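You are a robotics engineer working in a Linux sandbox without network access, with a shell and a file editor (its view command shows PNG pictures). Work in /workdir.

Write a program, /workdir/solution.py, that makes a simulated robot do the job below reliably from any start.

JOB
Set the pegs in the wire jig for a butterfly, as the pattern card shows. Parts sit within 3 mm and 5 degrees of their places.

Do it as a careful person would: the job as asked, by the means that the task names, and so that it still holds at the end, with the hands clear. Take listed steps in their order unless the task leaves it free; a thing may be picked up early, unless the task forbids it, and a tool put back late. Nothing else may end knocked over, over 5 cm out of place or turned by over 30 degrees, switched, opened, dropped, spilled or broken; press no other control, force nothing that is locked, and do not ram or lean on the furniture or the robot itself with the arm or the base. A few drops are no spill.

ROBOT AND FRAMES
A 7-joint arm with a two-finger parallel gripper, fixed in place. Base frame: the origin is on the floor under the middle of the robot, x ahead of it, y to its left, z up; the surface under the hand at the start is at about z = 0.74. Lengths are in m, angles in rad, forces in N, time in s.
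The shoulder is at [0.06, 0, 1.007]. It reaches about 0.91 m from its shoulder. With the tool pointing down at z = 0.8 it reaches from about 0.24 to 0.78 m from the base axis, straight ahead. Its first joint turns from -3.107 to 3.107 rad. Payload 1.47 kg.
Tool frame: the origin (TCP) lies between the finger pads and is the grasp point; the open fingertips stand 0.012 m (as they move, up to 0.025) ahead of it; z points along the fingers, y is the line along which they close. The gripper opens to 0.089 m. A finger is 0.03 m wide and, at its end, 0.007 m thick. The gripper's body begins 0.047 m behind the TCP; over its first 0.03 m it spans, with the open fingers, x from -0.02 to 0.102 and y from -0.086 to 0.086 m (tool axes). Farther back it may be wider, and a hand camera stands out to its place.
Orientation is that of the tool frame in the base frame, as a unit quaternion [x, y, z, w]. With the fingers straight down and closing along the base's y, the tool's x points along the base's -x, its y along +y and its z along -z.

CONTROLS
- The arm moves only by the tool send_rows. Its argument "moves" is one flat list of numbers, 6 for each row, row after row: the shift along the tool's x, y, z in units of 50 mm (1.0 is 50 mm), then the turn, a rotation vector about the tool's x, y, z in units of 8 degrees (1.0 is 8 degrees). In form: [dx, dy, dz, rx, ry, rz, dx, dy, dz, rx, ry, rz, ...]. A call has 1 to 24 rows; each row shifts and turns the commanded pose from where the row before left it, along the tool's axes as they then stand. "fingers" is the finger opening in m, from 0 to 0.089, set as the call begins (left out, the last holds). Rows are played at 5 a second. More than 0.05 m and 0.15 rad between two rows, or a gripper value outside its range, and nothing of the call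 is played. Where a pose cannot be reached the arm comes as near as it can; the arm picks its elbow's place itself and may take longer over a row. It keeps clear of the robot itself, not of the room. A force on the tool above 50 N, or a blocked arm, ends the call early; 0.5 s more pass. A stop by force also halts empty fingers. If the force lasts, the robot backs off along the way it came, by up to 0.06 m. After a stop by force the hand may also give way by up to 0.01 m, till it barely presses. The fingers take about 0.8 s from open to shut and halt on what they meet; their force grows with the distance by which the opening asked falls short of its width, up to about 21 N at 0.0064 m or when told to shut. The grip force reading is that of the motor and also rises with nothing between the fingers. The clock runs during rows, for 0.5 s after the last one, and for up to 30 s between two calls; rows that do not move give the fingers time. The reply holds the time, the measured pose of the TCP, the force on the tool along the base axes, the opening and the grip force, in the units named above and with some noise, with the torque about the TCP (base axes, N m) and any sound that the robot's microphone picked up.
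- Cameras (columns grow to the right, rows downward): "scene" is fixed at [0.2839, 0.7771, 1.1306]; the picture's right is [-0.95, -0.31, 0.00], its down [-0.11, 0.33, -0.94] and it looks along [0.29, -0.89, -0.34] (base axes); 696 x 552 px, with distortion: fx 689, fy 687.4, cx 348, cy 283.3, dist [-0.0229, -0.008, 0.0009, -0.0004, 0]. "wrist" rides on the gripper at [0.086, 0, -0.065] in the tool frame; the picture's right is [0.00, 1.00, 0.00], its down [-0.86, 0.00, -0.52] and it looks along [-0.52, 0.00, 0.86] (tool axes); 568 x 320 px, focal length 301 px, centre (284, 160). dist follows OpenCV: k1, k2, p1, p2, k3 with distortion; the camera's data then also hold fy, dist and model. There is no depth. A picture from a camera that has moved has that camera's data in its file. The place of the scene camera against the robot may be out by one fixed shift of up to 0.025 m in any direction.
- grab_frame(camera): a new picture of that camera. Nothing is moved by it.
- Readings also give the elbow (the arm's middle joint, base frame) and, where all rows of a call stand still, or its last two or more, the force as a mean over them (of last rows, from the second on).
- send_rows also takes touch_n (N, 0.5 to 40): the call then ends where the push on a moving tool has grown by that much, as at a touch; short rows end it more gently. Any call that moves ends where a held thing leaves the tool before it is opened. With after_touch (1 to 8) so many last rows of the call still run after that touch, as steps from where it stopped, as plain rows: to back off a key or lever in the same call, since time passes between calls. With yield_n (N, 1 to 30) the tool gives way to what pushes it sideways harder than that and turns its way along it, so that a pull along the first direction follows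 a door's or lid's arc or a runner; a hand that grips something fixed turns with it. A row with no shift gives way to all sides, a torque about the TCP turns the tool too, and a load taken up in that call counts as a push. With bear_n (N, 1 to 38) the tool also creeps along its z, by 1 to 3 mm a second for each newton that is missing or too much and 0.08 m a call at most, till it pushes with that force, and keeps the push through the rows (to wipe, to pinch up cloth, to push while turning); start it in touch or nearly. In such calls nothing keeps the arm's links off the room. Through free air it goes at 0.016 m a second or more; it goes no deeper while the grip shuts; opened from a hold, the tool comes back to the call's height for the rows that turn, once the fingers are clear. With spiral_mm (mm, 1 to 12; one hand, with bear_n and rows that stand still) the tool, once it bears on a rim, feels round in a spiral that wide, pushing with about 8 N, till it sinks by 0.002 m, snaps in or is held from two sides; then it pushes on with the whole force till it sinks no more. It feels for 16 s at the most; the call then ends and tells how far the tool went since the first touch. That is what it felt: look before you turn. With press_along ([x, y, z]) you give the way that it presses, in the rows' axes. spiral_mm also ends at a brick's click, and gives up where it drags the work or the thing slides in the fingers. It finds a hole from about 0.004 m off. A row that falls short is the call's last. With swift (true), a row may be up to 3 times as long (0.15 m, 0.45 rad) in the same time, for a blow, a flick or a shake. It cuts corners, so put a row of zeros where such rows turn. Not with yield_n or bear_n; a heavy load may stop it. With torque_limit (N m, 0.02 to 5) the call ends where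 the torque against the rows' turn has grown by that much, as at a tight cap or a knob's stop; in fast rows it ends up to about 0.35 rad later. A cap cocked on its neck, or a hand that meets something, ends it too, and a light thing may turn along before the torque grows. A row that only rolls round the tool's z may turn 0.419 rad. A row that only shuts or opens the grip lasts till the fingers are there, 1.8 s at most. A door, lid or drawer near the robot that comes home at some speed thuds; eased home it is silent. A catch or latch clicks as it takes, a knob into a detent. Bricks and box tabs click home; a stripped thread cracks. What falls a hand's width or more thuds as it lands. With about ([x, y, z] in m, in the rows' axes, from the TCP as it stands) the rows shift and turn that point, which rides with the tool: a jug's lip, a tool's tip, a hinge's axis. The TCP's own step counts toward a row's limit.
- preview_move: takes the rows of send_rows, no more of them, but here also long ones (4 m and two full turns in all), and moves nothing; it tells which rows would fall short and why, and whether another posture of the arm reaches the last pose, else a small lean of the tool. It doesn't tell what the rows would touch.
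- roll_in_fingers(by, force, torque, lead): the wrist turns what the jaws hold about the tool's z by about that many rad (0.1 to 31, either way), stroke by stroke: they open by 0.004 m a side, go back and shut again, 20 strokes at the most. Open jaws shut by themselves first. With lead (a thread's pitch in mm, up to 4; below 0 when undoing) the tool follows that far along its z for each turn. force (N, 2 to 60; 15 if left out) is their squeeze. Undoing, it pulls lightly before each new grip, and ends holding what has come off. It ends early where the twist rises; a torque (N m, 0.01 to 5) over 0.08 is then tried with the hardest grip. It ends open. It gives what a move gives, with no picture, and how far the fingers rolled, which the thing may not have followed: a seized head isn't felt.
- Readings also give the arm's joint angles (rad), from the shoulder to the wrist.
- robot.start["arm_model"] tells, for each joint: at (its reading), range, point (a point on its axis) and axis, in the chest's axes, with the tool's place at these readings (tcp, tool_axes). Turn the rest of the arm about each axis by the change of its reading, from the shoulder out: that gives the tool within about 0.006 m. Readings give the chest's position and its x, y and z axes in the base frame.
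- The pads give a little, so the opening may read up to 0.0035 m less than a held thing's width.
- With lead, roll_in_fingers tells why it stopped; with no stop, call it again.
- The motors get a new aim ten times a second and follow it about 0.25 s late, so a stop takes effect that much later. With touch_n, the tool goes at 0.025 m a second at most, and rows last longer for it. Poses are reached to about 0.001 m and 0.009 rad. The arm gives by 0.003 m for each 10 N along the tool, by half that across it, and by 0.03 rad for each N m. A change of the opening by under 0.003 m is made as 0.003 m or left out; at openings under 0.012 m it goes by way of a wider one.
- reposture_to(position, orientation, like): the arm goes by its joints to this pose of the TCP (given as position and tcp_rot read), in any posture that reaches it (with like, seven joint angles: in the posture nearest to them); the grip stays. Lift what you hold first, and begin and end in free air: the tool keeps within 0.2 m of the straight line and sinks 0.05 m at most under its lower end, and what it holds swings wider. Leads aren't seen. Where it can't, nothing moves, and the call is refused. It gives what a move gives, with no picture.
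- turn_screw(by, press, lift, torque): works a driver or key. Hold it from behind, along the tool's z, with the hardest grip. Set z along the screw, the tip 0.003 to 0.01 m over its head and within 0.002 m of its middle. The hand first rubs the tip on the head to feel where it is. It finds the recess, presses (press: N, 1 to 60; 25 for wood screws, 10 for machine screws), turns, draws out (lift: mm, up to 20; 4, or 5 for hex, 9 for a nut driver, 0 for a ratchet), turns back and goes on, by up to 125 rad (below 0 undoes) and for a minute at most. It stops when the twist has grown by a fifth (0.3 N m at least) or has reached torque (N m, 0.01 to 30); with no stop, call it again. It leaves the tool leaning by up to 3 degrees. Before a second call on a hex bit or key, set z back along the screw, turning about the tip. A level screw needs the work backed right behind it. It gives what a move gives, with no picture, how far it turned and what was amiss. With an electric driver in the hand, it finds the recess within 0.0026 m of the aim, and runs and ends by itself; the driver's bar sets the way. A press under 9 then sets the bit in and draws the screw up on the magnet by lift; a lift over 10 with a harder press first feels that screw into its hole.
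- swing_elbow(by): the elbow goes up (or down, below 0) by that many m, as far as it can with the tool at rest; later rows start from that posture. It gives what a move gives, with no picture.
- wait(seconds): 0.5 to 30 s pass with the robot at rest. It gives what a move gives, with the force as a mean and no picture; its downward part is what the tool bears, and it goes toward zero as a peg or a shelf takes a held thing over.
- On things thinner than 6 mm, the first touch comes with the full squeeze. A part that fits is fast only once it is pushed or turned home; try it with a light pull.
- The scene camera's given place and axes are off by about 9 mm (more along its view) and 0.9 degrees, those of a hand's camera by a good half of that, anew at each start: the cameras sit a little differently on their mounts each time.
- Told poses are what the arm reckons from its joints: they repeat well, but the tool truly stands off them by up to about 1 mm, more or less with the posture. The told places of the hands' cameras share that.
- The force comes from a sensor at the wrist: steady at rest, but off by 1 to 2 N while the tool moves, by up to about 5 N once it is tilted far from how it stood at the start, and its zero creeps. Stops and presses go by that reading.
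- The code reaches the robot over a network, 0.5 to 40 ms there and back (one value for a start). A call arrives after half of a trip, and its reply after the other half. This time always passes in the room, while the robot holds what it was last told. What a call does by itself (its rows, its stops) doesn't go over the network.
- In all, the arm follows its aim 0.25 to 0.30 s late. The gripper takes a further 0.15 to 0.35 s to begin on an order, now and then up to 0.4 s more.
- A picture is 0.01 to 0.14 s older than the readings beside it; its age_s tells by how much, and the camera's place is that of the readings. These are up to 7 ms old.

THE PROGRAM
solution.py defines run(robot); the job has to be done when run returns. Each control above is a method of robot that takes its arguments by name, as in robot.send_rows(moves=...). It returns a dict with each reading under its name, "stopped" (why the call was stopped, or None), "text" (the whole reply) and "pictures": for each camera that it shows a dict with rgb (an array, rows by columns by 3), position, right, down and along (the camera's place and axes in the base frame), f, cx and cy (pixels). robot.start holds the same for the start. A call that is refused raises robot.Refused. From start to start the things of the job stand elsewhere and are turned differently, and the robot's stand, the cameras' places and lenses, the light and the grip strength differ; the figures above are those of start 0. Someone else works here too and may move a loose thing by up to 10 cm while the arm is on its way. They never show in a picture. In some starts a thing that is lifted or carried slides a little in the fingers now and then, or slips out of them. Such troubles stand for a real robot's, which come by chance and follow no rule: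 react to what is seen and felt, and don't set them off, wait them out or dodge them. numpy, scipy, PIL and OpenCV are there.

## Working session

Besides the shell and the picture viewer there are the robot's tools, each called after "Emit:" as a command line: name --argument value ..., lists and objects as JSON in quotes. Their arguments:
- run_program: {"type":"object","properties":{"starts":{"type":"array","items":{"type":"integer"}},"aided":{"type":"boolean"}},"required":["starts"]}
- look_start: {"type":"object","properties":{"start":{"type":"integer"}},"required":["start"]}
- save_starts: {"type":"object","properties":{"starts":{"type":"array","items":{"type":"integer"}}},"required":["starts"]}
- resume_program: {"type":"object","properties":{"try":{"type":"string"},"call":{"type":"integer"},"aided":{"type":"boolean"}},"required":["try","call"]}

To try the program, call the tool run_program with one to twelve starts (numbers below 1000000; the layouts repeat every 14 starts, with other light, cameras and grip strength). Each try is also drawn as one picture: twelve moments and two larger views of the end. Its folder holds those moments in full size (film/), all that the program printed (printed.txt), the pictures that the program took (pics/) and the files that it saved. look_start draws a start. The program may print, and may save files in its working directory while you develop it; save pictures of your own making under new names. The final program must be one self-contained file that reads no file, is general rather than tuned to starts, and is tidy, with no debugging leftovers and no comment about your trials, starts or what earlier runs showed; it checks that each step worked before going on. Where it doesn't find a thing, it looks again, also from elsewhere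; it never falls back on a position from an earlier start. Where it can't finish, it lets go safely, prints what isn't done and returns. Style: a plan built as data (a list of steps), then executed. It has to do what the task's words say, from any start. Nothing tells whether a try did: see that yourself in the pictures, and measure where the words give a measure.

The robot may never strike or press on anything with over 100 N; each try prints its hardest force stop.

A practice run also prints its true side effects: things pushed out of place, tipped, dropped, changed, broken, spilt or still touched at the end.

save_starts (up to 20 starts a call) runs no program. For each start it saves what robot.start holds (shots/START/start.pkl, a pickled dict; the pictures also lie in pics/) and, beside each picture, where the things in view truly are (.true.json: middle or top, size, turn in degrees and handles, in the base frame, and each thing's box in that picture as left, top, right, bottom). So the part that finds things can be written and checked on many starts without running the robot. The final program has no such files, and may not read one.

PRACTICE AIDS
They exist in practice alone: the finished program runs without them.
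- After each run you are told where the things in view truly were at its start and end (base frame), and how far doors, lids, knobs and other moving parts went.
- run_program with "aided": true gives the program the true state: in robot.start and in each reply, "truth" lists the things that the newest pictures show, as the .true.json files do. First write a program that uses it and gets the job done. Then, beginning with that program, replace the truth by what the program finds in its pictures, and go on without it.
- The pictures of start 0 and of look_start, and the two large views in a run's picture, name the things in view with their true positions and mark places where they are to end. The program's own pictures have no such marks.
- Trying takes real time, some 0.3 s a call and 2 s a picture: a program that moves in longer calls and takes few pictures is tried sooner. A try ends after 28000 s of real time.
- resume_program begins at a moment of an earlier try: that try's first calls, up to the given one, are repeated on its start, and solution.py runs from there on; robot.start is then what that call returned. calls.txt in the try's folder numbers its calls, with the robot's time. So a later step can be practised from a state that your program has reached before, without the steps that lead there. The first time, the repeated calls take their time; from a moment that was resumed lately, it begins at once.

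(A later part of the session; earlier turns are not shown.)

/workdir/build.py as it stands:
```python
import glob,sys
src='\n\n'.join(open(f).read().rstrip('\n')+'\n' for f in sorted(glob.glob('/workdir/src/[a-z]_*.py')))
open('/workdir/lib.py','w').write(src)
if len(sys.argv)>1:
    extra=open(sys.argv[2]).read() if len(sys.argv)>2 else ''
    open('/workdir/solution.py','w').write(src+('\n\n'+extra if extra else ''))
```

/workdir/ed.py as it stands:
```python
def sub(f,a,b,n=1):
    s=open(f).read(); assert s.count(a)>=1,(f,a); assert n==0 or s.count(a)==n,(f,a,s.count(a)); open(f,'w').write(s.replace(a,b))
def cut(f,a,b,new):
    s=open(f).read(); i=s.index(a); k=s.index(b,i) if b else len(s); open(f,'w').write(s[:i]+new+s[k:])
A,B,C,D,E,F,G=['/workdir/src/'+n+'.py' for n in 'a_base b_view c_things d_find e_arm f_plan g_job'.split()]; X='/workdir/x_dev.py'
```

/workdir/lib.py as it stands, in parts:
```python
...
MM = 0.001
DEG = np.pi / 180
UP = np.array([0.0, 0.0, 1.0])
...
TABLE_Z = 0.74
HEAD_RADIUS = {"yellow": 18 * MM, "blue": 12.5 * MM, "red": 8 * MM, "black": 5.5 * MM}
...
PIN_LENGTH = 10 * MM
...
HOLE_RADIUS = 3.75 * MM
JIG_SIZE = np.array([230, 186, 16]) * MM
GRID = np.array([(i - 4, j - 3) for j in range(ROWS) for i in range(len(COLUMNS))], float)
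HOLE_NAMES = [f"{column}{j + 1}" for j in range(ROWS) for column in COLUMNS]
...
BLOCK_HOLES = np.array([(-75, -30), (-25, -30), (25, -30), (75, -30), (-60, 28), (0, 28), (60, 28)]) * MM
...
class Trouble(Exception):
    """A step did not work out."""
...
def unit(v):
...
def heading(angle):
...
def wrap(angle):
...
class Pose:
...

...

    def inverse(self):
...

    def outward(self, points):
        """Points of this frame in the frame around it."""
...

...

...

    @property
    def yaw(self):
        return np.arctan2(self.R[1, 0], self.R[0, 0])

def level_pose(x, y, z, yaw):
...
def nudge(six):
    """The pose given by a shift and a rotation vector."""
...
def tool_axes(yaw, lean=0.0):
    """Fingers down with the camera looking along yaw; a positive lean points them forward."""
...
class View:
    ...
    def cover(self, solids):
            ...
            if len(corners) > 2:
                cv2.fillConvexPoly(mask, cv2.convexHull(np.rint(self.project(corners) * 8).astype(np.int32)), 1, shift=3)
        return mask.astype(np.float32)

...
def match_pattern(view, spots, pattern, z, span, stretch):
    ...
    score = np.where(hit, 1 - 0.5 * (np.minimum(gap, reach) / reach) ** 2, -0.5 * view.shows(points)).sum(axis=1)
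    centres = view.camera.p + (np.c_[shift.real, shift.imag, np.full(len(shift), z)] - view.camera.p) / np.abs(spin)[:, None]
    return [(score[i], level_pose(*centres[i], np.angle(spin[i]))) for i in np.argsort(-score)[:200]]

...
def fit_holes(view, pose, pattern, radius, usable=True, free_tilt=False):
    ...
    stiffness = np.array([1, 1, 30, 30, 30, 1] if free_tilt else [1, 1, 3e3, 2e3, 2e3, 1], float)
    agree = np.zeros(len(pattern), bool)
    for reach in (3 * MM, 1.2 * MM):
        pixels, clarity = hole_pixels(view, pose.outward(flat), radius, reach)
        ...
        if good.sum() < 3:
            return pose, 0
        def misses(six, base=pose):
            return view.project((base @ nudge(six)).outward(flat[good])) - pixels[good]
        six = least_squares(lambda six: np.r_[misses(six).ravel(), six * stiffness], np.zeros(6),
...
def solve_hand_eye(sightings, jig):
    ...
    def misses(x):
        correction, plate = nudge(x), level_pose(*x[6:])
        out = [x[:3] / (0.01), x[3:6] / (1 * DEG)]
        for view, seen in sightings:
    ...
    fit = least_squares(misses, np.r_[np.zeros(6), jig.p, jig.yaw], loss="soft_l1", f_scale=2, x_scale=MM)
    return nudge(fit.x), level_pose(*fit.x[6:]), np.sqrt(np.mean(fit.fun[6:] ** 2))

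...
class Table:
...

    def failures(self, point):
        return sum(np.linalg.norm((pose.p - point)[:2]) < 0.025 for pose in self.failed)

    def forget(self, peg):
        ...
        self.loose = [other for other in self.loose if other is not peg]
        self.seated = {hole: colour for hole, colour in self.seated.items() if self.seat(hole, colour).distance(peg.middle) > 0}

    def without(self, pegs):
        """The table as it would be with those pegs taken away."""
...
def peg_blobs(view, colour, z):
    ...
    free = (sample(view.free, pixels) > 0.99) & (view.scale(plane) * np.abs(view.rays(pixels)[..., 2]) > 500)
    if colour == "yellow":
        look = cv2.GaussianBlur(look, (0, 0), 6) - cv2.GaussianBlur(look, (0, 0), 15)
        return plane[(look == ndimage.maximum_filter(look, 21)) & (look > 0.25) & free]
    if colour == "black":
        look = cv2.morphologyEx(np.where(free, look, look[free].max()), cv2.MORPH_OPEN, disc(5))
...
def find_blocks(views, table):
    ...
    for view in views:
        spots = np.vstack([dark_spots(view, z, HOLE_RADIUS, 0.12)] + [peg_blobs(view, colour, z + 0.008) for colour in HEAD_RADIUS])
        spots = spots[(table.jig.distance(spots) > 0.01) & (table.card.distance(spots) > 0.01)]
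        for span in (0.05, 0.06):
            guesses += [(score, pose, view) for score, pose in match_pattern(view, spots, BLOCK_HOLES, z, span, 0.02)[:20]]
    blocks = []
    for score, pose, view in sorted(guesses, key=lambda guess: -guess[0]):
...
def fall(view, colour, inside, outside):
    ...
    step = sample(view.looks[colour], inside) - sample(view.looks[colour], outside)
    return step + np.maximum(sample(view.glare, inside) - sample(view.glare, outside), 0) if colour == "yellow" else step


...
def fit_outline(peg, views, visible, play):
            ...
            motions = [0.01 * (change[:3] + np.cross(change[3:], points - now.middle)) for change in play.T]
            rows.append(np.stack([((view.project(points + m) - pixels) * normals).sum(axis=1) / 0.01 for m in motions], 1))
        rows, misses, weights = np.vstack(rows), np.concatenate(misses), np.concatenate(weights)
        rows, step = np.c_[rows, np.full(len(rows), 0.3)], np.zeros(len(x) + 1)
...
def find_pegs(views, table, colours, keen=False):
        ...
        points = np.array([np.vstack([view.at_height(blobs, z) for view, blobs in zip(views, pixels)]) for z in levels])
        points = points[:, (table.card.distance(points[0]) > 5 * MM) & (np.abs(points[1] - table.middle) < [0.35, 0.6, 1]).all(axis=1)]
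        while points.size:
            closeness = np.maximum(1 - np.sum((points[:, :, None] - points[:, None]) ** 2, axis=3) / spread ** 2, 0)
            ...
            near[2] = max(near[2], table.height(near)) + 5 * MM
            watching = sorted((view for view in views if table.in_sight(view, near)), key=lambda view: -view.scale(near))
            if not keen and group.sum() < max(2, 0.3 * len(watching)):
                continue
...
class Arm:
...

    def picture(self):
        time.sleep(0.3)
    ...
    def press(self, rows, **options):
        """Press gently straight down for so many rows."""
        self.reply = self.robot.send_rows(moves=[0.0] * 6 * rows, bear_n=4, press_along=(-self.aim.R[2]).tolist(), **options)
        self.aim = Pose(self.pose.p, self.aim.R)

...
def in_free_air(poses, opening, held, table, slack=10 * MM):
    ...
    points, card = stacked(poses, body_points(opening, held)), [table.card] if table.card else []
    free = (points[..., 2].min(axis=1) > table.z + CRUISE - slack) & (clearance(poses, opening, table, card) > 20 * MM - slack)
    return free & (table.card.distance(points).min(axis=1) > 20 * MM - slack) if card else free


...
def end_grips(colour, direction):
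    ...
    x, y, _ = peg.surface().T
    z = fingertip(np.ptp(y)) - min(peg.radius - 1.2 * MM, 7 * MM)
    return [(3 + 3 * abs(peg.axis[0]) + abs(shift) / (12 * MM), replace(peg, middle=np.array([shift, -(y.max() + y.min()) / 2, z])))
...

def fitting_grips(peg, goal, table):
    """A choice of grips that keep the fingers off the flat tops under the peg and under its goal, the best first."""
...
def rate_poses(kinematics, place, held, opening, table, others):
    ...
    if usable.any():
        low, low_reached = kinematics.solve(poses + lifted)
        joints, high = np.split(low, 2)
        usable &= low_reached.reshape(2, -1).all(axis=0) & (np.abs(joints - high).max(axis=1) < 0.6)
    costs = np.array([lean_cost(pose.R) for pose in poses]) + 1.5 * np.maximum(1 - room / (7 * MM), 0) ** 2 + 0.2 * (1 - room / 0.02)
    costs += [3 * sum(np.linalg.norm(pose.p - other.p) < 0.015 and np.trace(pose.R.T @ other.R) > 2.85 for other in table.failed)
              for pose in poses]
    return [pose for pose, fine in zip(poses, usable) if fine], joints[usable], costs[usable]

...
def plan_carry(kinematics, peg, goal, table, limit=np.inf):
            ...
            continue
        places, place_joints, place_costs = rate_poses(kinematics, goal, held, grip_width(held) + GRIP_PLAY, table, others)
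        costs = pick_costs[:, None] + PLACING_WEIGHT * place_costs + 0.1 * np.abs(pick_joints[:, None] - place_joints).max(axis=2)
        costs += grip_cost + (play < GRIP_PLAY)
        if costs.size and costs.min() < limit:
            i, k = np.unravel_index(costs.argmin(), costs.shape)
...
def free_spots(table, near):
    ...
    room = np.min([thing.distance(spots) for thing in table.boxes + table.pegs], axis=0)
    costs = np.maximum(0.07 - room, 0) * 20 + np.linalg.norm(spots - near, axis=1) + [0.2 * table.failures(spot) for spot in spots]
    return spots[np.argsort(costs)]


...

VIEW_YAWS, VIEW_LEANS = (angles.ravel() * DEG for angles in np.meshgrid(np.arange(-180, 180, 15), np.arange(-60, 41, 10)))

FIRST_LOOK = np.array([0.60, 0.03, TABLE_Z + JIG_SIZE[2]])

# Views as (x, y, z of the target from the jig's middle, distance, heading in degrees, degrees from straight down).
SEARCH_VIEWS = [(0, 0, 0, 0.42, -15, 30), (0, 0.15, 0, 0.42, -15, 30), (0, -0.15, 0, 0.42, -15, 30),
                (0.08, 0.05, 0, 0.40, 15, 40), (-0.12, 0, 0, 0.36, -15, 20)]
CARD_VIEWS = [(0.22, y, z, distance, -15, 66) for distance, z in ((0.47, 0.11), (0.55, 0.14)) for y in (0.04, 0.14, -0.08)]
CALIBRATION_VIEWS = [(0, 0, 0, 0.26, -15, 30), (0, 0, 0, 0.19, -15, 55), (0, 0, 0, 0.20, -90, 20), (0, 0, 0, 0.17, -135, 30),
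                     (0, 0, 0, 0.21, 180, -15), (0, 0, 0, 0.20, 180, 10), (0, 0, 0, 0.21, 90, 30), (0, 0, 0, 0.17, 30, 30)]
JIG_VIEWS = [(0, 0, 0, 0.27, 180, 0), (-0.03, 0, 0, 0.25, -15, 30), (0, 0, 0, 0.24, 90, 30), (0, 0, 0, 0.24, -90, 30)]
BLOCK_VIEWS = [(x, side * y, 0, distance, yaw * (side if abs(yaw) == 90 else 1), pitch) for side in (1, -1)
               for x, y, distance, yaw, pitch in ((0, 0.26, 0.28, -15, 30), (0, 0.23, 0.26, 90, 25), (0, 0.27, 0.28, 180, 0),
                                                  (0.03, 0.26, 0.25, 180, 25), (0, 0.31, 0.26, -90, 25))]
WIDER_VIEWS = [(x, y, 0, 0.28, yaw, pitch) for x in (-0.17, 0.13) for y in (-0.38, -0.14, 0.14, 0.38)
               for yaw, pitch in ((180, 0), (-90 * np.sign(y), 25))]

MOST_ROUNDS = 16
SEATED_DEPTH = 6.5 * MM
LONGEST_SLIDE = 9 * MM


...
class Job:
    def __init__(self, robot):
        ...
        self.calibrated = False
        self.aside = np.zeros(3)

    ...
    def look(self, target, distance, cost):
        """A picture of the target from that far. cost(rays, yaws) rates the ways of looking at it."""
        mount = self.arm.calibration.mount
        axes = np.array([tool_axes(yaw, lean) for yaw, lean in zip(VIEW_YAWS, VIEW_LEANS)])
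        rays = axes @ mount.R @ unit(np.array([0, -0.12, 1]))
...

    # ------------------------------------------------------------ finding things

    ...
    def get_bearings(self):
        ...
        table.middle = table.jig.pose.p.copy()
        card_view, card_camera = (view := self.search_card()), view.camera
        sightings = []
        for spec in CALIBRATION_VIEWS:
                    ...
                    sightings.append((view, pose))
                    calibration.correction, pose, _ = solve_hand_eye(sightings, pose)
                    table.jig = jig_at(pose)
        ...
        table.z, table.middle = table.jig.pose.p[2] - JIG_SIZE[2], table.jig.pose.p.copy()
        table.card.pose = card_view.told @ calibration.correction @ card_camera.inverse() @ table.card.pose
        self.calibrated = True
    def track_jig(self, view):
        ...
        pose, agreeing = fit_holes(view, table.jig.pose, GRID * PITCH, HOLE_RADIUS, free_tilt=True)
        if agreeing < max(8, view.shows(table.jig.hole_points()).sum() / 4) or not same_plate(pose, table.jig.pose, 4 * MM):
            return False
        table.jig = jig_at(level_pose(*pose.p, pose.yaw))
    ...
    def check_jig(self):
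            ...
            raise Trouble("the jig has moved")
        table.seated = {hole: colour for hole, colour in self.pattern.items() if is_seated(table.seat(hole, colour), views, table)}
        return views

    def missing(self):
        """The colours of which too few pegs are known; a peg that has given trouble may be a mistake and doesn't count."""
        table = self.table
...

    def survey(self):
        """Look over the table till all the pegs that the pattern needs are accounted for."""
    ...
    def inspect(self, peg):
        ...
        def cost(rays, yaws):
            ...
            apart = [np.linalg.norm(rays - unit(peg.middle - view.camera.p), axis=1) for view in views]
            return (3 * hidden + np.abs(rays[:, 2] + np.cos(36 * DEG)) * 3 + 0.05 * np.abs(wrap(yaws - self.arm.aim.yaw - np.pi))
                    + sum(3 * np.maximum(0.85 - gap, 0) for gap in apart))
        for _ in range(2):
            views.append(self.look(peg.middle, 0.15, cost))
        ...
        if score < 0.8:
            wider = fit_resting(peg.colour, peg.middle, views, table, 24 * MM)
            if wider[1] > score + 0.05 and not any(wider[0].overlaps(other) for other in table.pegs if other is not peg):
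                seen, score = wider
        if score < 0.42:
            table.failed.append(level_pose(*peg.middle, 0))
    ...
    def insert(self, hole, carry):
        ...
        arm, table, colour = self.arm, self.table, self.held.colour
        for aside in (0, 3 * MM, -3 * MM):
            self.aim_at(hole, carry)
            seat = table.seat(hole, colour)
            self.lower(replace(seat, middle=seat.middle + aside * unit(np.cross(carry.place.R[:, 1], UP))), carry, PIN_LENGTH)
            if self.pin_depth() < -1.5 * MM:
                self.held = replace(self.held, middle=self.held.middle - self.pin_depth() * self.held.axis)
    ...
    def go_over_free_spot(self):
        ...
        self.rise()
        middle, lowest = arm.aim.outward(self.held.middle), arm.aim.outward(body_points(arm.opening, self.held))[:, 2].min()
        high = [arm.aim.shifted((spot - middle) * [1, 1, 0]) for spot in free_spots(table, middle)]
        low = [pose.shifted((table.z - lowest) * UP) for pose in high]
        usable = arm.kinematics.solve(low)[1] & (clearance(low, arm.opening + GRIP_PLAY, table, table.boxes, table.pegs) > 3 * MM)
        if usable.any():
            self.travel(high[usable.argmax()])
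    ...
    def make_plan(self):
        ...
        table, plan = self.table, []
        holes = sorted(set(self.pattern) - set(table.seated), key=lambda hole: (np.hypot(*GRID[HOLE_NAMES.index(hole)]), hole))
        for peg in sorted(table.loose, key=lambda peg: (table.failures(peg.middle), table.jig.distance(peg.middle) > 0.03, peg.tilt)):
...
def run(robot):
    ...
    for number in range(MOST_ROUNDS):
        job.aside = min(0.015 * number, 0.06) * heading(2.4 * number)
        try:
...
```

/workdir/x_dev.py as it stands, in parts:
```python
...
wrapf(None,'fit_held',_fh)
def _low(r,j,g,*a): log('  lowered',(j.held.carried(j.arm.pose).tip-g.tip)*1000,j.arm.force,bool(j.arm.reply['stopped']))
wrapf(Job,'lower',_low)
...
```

```bash
cd /workdir && cp -r src /tmp/src_v9 && python3 - <<'E'
from ed import *
sub(B,'''                cv2.fillConvexPoly(mask, cv2.convexHull(np.rint(self.project(corners) * 8).astype(np.int32)), 1, shift=3)
''','''                eighths = np.rint(self.project(corners) * 8).astype(np.int32)
                cv2.fillConvexPoly(mask, cv2.convexHull(eighths), 1, shift=3)
''')
sub(B,'''    centres = view.camera.p + (np.c_[shift.real, shift.imag, np.full(len(shift), z)] - view.camera.p) / np.abs(spin)[:, None]
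''','''    apparent = np.c_[shift.real, shift.imag, np.full(len(shift), z)]
    centres = view.camera.p + (apparent - view.camera.p) / np.abs(spin)[:, None]
''')
sub(B,"    return nudge(fit.x), level_pose(*fit.x[6:]), np.sqrt(np.mean(fit.fun[6:] ** 2))","    return nudge(fit.x), level_pose(*fit.x[6:])")
sub(B,"x[:3] / (0.01), x[3:6] / (1 * DEG)","x[:3] / (10 * MM), x[3:6] / DEG")
sub(B,'''            return pose, 0
        def misses''','''            return pose, 0

        def misses''')
sub(B,'''    agree = np.zeros(len(pattern), bool)
''','')
sub(C,'''        self.seated = {hole: colour for hole, colour in self.seated.items() if self.seat(hole, colour).distance(peg.middle) > 0}
''','''        self.seated = {hole: colour for hole, colour in self.seated.items()
                       if self.seat(hole, colour).distance(peg.middle) > 0}
''')
sub(D,'''        spots = np.vstack([dark_spots(view, z, HOLE_RADIUS, 0.12)] + [peg_blobs(view, colour, z + 0.008) for colour in HEAD_RADIUS])
''','''        heads = [peg_blobs(view, colour, z + 8 * MM) for colour in HEAD_RADIUS]
        spots = np.vstack([dark_spots(view, z, HOLE_RADIUS, 0.12)] + heads)
''')
sub(D,'''            guesses += [(score, pose, view) for score, pose in match_pattern(view, spots, BLOCK_HOLES, z, span, 0.02)[:20]]
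''','''            guesses += [(*match, view) for match in match_pattern(view, spots, BLOCK_HOLES, z, span, 0.02)[:20]]
''')
sub(D,'''    return step + np.maximum(sample(view.glare, inside) - sample(view.glare, outside), 0) if colour == "yellow" else step
''','''    if colour == "yellow":
        step += np.maximum(sample(view.glare, inside) - sample(view.glare, outside), 0)
    return step
''')
sub(D,'''            rows.append(np.stack([((view.project(points + m) - pixels) * normals).sum(axis=1) / 0.01 for m in motions], 1))
''','''            rows.append(((view.project(points + motions) - pixels) * normals).sum(axis=2).T / 0.01)
''')
sub(D,'''        points = points[:, (table.card.distance(points[0]) > 5 * MM) & (np.abs(points[1] - table.middle) < [0.35, 0.6, 1]).all(axis=1)]
''','''        on_table = (np.abs(points[1] - table.middle) < [0.35, 0.6, 1]).all(axis=1)
        points = points[:, on_table & (table.card.distance(points[0]) > 5 * MM)]
''')
sub(D,'''            watching = sorted((view for view in views if table.in_sight(view, near)), key=lambda view: -view.scale(near))
''','''            watching = [view for view in views if table.in_sight(view, near)]
            watching.sort(key=lambda view: -view.scale(near))
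''')
sub(E,'''        self.reply = self.robot.send_rows(moves=[0.0] * 6 * rows, bear_n=4, press_along=(-self.aim.R[2]).tolist(), **options)
''','''        down = (-self.aim.R[2]).tolist()
        self.reply = self.robot.send_rows(moves=[0.0] * 6 * rows, bear_n=4, press_along=down, **options)
''')
cut(E,"    @property\n    def force(","    def picture","")
sub(X,"j.arm.force","j.arm.reply['wrist_force']")
sub(F,'''    free = (points[..., 2].min(axis=1) > table.z + CRUISE - slack) & (clearance(poses, opening, table, card) > 20 * MM - slack)
    return free & (table.card.distance(points).min(axis=1) > 20 * MM - slack) if card else free
''','''    room = np.min([clearance(poses, opening, table, card)] + [box.distance(points).min(axis=1) for box in card], axis=0)
    return (points[..., 2].min(axis=1) > table.z + CRUISE - slack) & (room > 20 * MM - slack)
''')
cut(F,"    z = fingertip(np.ptp(y))","def fitting_grips",'''    middle = np.array([0, -(y.max() + y.min()) / 2, fingertip(np.ptp(y)) - min(peg.radius - 1.2 * MM, 7 * MM)])
    return [(3 + 3 * abs(peg.axis[0]) + abs(shift) / (12 * MM), replace(peg, middle=middle + [shift, 0, 0]))
            for shift in np.arange(-16, 17, 4) * MM
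            if (between := np.abs(x + shift) < 14 * MM).any() and np.ptp(y[between]) > np.ptp(y) - MM]


''')
cut(F,"    costs = np.array([lean_cost(pose.R) for pose in poses])","    return [pose for pose, fine",'''    costs = np.array([lean_cost(pose.R) + 3 * table.failures_at(pose) for pose in poses])
    costs += 1.5 * np.maximum(1 - room / (7 * MM), 0) ** 2 + 0.2 * (1 - room / 0.02)
''')
sub(F,'''        low, low_reached = kinematics.solve(poses + lifted)
        joints, high = np.split(low, 2)
        usable &= low_reached.reshape(2, -1).all(axis=0) & (np.abs(joints - high).max(axis=1) < 0.6)
''','''        postures, reached = kinematics.solve(poses + lifted)
        joints, high = np.split(postures, 2)
        usable &= reached.reshape(2, -1).all(axis=0) & (np.abs(joints - high).max(axis=1) < 0.6)
''')
sub(C,'''    def failures(self, point):
        return sum(np.linalg.norm((pose.p - point)[:2]) < 0.025 for pose in self.failed)
''','''    def failures_near(self, point):
        return sum(np.linalg.norm((pose.p - point)[:2]) < 0.025 for pose in self.failed)

    def failures_at(self, pose):
        return sum(np.linalg.norm(pose.p - other.p) < 0.015 and np.trace(pose.R.T @ other.R) > 2.85
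                   for other in self.failed)
''')
sub(F,'''        places, place_joints, place_costs = rate_poses(kinematics, goal, held, grip_width(held) + GRIP_PLAY, table, others)
        costs = pick_costs[:, None] + PLACING_WEIGHT * place_costs + 0.1 * np.abs(pick_joints[:, None] - place_joints).max(axis=2)
        costs += grip_cost + (play < GRIP_PLAY)
''','''        release = grip_width(held) + GRIP_PLAY
        places, place_joints, place_costs = rate_poses(kinematics, goal, held, release, table, others)
        costs = pick_costs[:, None] + PLACING_WEIGHT * place_costs + grip_cost + (play < GRIP_PLAY)
        costs += 0.1 * np.abs(pick_joints[:, None] - place_joints).max(axis=2)
''')
sub(F,'''    costs = np.maximum(0.07 - room, 0) * 20 + np.linalg.norm(spots - near, axis=1) + [0.2 * table.failures(spot) for spot in spots]
    return spots[np.argsort(costs)]
''','''    costs = np.maximum(0.07 - room, 0) * 20 + np.linalg.norm(spots - near, axis=1)
    return spots[np.argsort(costs + [0.2 * table.failures_near(spot) for spot in spots])]
''')
cut(G,"VIEW_YAWS, VIEW_LEANS =","MOST_ROUNDS =",'''FIRST_LOOK = np.array([0.60, 0.03, TABLE_Z + JIG_SIZE[2]])
VIEW_YAWS, VIEW_LEANS = np.reshape(np.meshgrid(np.arange(-180, 180, 15), np.arange(-60, 41, 10)), (2, -1)) * DEG

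# Views as (x, y, z of the target from the jig's middle, distance, heading in degrees, degrees from straight down).
SEARCH_VIEWS = [(0, 0, 0, 0.42, -15, 30), (0, 0.15, 0, 0.42, -15, 30), (0, -0.15, 0, 0.42, -15, 30),
                (0.08, 0.05, 0, 0.40, 15, 40), (-0.12, 0, 0, 0.36, -15, 20)]
CARD_VIEWS = [(0.22, y, z, distance, -15, 66)
              for distance, z in ((0.47, 0.11), (0.55, 0.14)) for y in (0.04, 0.14, -0.08)]
CALIBRATION_VIEWS = [(0, 0, 0, 0.26, -15, 30), (0, 0, 0, 0.19, -15, 55), (0, 0, 0, 0.20, -90, 20),
                     (0, 0, 0, 0.17, -135, 30), (0, 0, 0, 0.21, 180, -15), (0, 0, 0, 0.20, 180, 10),
                     (0, 0, 0, 0.21, 90, 30), (0, 0, 0, 0.17, 30, 30)]
JIG_VIEWS = [(0, 0, 0, 0.27, 180, 0), (-0.03, 0, 0, 0.25, -15, 30), (0, 0, 0, 0.24, 90, 30), (0, 0, 0, 0.24, -90, 30)]
BLOCK_VIEWS = [view for side in (1, -1) for view in (
    (0, side * 0.26, 0, 0.28, -15, 30), (0, side * 0.23, 0, 0.26, side * 90, 25), (0, side * 0.27, 0, 0.28, 180, 0),
    (0.03, side * 0.26, 0, 0.25, 180, 25), (0, side * 0.31, 0, 0.26, -side * 90, 25))]
WIDER_VIEWS = [(x, y, 0, 0.28, yaw, pitch) for x in (-0.17, 0.13) for y in (-0.38, -0.14, 0.14, 0.38)
               for yaw, pitch in ((180, 0), (-90 * np.sign(y), 25))]

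''')
cut(G,"        mount = self.arm.calibration.mount\n","    # ------------------------------------------------------------ finding things",'''        arm, mount = self.arm, self.arm.calibration.mount
        axes = np.array([tool_axes(yaw, lean) for yaw, lean in zip(VIEW_YAWS, VIEW_LEANS)])
        rays = axes @ mount.R @ unit(np.array([0, -0.12, 1]))
        places = target - distance * rays - axes @ mount.p
        for some in np.array_split(np.argsort(cost(rays, VIEW_YAWS)), 6):
            poses = [aloft(Pose(places[i], axes[i]), arm.opening, self.held, self.table) for i in some]
            usable = arm.kinematics.solve(poses)[1] & in_free_air(poses, arm.opening, self.held, self.table, 1 * MM)
            if usable.any():
                self.travel(poses[usable.argmax()])
                return arm.picture()
        raise Trouble("the camera can't be brought to look there")

    def look_from(self, origin, x, y, z, distance, yaw, pitch):
        """A picture that is as near to that view as the arm can manage."""
        wanted = heading(yaw * DEG) * np.sin(pitch * DEG) - UP * np.cos(pitch * DEG)

        def cost(rays, yaws):
            return np.linalg.norm(rays - wanted, axis=1) + 0.12 * np.abs(wrap(yaws - yaw * DEG))
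        return self.look(origin + [x, y, z], distance, cost)

''')
sub(G,"        card_view, card_camera = (view := self.search_card()), view.camera\n","        card_view = self.search_card()\n")
sub(G,"card_camera.inverse()","card_view.camera.inverse()")
sub(G,"calibration.correction, pose, _ = solve_hand_eye","calibration.correction, pose = solve_hand_eye")
sub(G,'''        if agreeing < max(8, view.shows(table.jig.hole_points()).sum() / 4) or not same_plate(pose, table.jig.pose, 4 * MM):
''','''        needed = max(8, view.shows(table.jig.hole_points()).sum() / 4)
        if agreeing < needed or not same_plate(pose, table.jig.pose, 4 * MM):
''')
sub(G,'''        table.seated = {hole: colour for hole, colour in self.pattern.items() if is_seated(table.seat(hole, colour), views, table)}
''','''        table.seated = {hole: colour for hole, colour in self.pattern.items()
                        if is_seated(table.seat(hole, colour), views, table)}
''')
cut(G,'''        """The colours of which too few''',"    def survey",'''        """The colours of which too few pegs are known; one that has given trouble may be a mistake and is left out."""
        table = self.table
        sure = [peg.colour for peg in table.loose if not table.failures_near(peg.middle)]
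        return list(Counter(self.pattern.values()) - Counter(table.seated.values()) - Counter(sure))

''')
sub(G,'''            return (3 * hidden + np.abs(rays[:, 2] + np.cos(36 * DEG)) * 3 + 0.05 * np.abs(wrap(yaws - self.arm.aim.yaw - np.pi))
                    + sum(3 * np.maximum(0.85 - gap, 0) for gap in apart))
''','''            alike = sum(np.maximum(0.85 - gap, 0) for gap in apart)
            turning = np.abs(wrap(yaws - self.arm.aim.yaw - np.pi))
            return 3 * (hidden + np.abs(rays[:, 2] + np.cos(36 * DEG)) + alike) + 0.05 * turning
''')
sub(G,'''            wider = fit_resting(peg.colour, peg.middle, views, table, 24 * MM)
            if wider[1] > score + 0.05 and not any(wider[0].overlaps(other) for other in table.pegs if other is not peg):
                seen, score = wider
''','''            farther, its_score = fit_resting(peg.colour, peg.middle, views, table, 24 * MM)
            if its_score > score + 0.05 and not any(map(farther.overlaps, table.without([peg]).pegs)):
                seen, score = farther, its_score
''')
sub(G,'''            self.lower(replace(seat, middle=seat.middle + aside * unit(np.cross(carry.place.R[:, 1], UP))), carry, PIN_LENGTH)
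''','''            self.lower(replace(seat, middle=seat.middle + aside * along_pads), carry, PIN_LENGTH)
''')
sub(G,'''        for aside in (0, 3 * MM, -3 * MM):
''','''        along_pads = unit(np.cross(carry.place.R[:, 1], UP))
        for aside in (0, 3 * MM, -3 * MM):
''')
sub(G,'''        middle, lowest = arm.aim.outward(self.held.middle), arm.aim.outward(body_points(arm.opening, self.held))[:, 2].min()
''','''        middle = arm.aim.outward(self.held.middle)
        lowest = arm.aim.outward(body_points(arm.opening, self.held))[:, 2].min()
''')
sub(G,'''        usable = arm.kinematics.solve(low)[1] & (clearance(low, arm.opening + GRIP_PLAY, table, table.boxes, table.pegs) > 3 * MM)
''','''        room = clearance(low, arm.opening + GRIP_PLAY, table, table.boxes, table.pegs)
        usable = arm.kinematics.solve(low)[1] & (room > 3 * MM)
''')
cut(G,"        holes = sorted(set(self.pattern)","            own = [",'''        holes = [hole for hole in self.pattern if hole not in table.seated]
        holes.sort(key=lambda hole: (np.hypot(*GRID[HOLE_NAMES.index(hole)]), hole))

        def order(peg):
            return table.failures_near(peg.middle), table.jig.distance(peg.middle) > 0.03, peg.tilt
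        for peg in sorted(table.loose, key=order):
''')
sub(G,"self.aside = np.zeros(3)","self.view_shift = np.zeros(3)"); sub(G,"self.aside","self.view_shift",0); sub(G,"job.aside","job.view_shift")
E
python3 build.py; python3 t_lint.py lib.py; grep -n "failures(" src/[a-g]*.py; sed -n '/^def run/,$p' src/g_job.py
cat > t_q.py <<'E'
import importlib.util,glob,numpy as np
from r_load import *
import lib as new
src='\n\n'.join(open(f).read() for f in sorted(glob.glob('/tmp/src_v9/[a-z]_*.py'))); open('/tmp/old.py','w').write(src); import sys; sys.path.append('/tmp'); import old
print([ (n,np.allclose(getattr(old,n),getattr(new,n))) for n in 'VIEW_YAWS VIEW_LEANS CARD_VIEWS CALIBRATION_VIEWS BLOCK_VIEWS WIDER_VIEWS'.split()])
r=Run('035_start171'); K=Kinematics(r.d['start'])
for e in r.ev('inspect')[8:15]:
    T=r.table(e); k=e['shot']; V=[r.view(k-1),r.view(k)]; p=Peg(**e['peg']); T.failures=T.failures_near
    a,b=old.fit_resting(p.colour,p.middle,V,T),new.fit_resting(p.colour,p.middle,V,T)
    peg=min(T.loose,key=lambda q:np.linalg.norm(q.middle-p.middle)); hole=[h for h,c in dict(B5='yellow',H5='yellow',J3='red',J7='black').items() if c==p.colour and h not in T.seated][0]
    c,d=old.plan_step(K,peg,T.seat(hole,p.colour),T),new.plan_step(K,peg,T.seat(hole,p.colour),T)
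    print(np.abs(a[0].middle-b[0].middle).max(),a[1]-b[1],c.cost-d.cost,np.abs(c.pick.p-d.pick.p).max())
E
python3 t_q.py
```

```text
unused def run
[]
def run(robot):
    """Survey, plan and act till a survey finds the whole pattern in the jig. Each round looks from new places."""
    job = Job(robot)
    for number in range(MOST_ROUNDS):
        job.view_shift = min(0.015 * number, 0.06) * heading(2.4 * number)
        try:
            if not job.calibrated:
                job.get_bearings()
            job.survey()
            if job.table.seated == job.pattern:
                print("All pegs stand in the jig as the card shows.")
                return
            for step in job.make_plan():
                job.do(step)
        except (Trouble, robot.Refused, ValueError) as trouble:
            print(f"Looking again: {trouble}.")
            job.put_aside()
    left = [f"{colour} in {hole}" for hole, colour in job.pattern.items() if hole not in job.table.seated]
    print("Not done:", ", ".join(left) or ("the last check" if job.pattern else "the whole pattern") + ".")
[('VIEW_YAWS', True), ('VIEW_LEANS', True), ('CARD_VIEWS', True), ('CALIBRATION_VIEWS', True), ('BLOCK_VIEWS', True), ('WIDER_VIEWS', True)]
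1.1102230246251565e-16 0.0 0.0 0.0
3.3306690738754696e-16 0.0 0.0 0.0
4.440892098500626e-16 0.0 0.0 0.0
0.0 0.0 0.0 0.0
6.661338147750939e-16 0.0 0.0 0.0
0.0 0.0 0.0 0.0
0.0 0.0 0.0 0.0
```

```bash
cd /workdir && python3 build.py x x_dev.py
```

```text
(no output)
```

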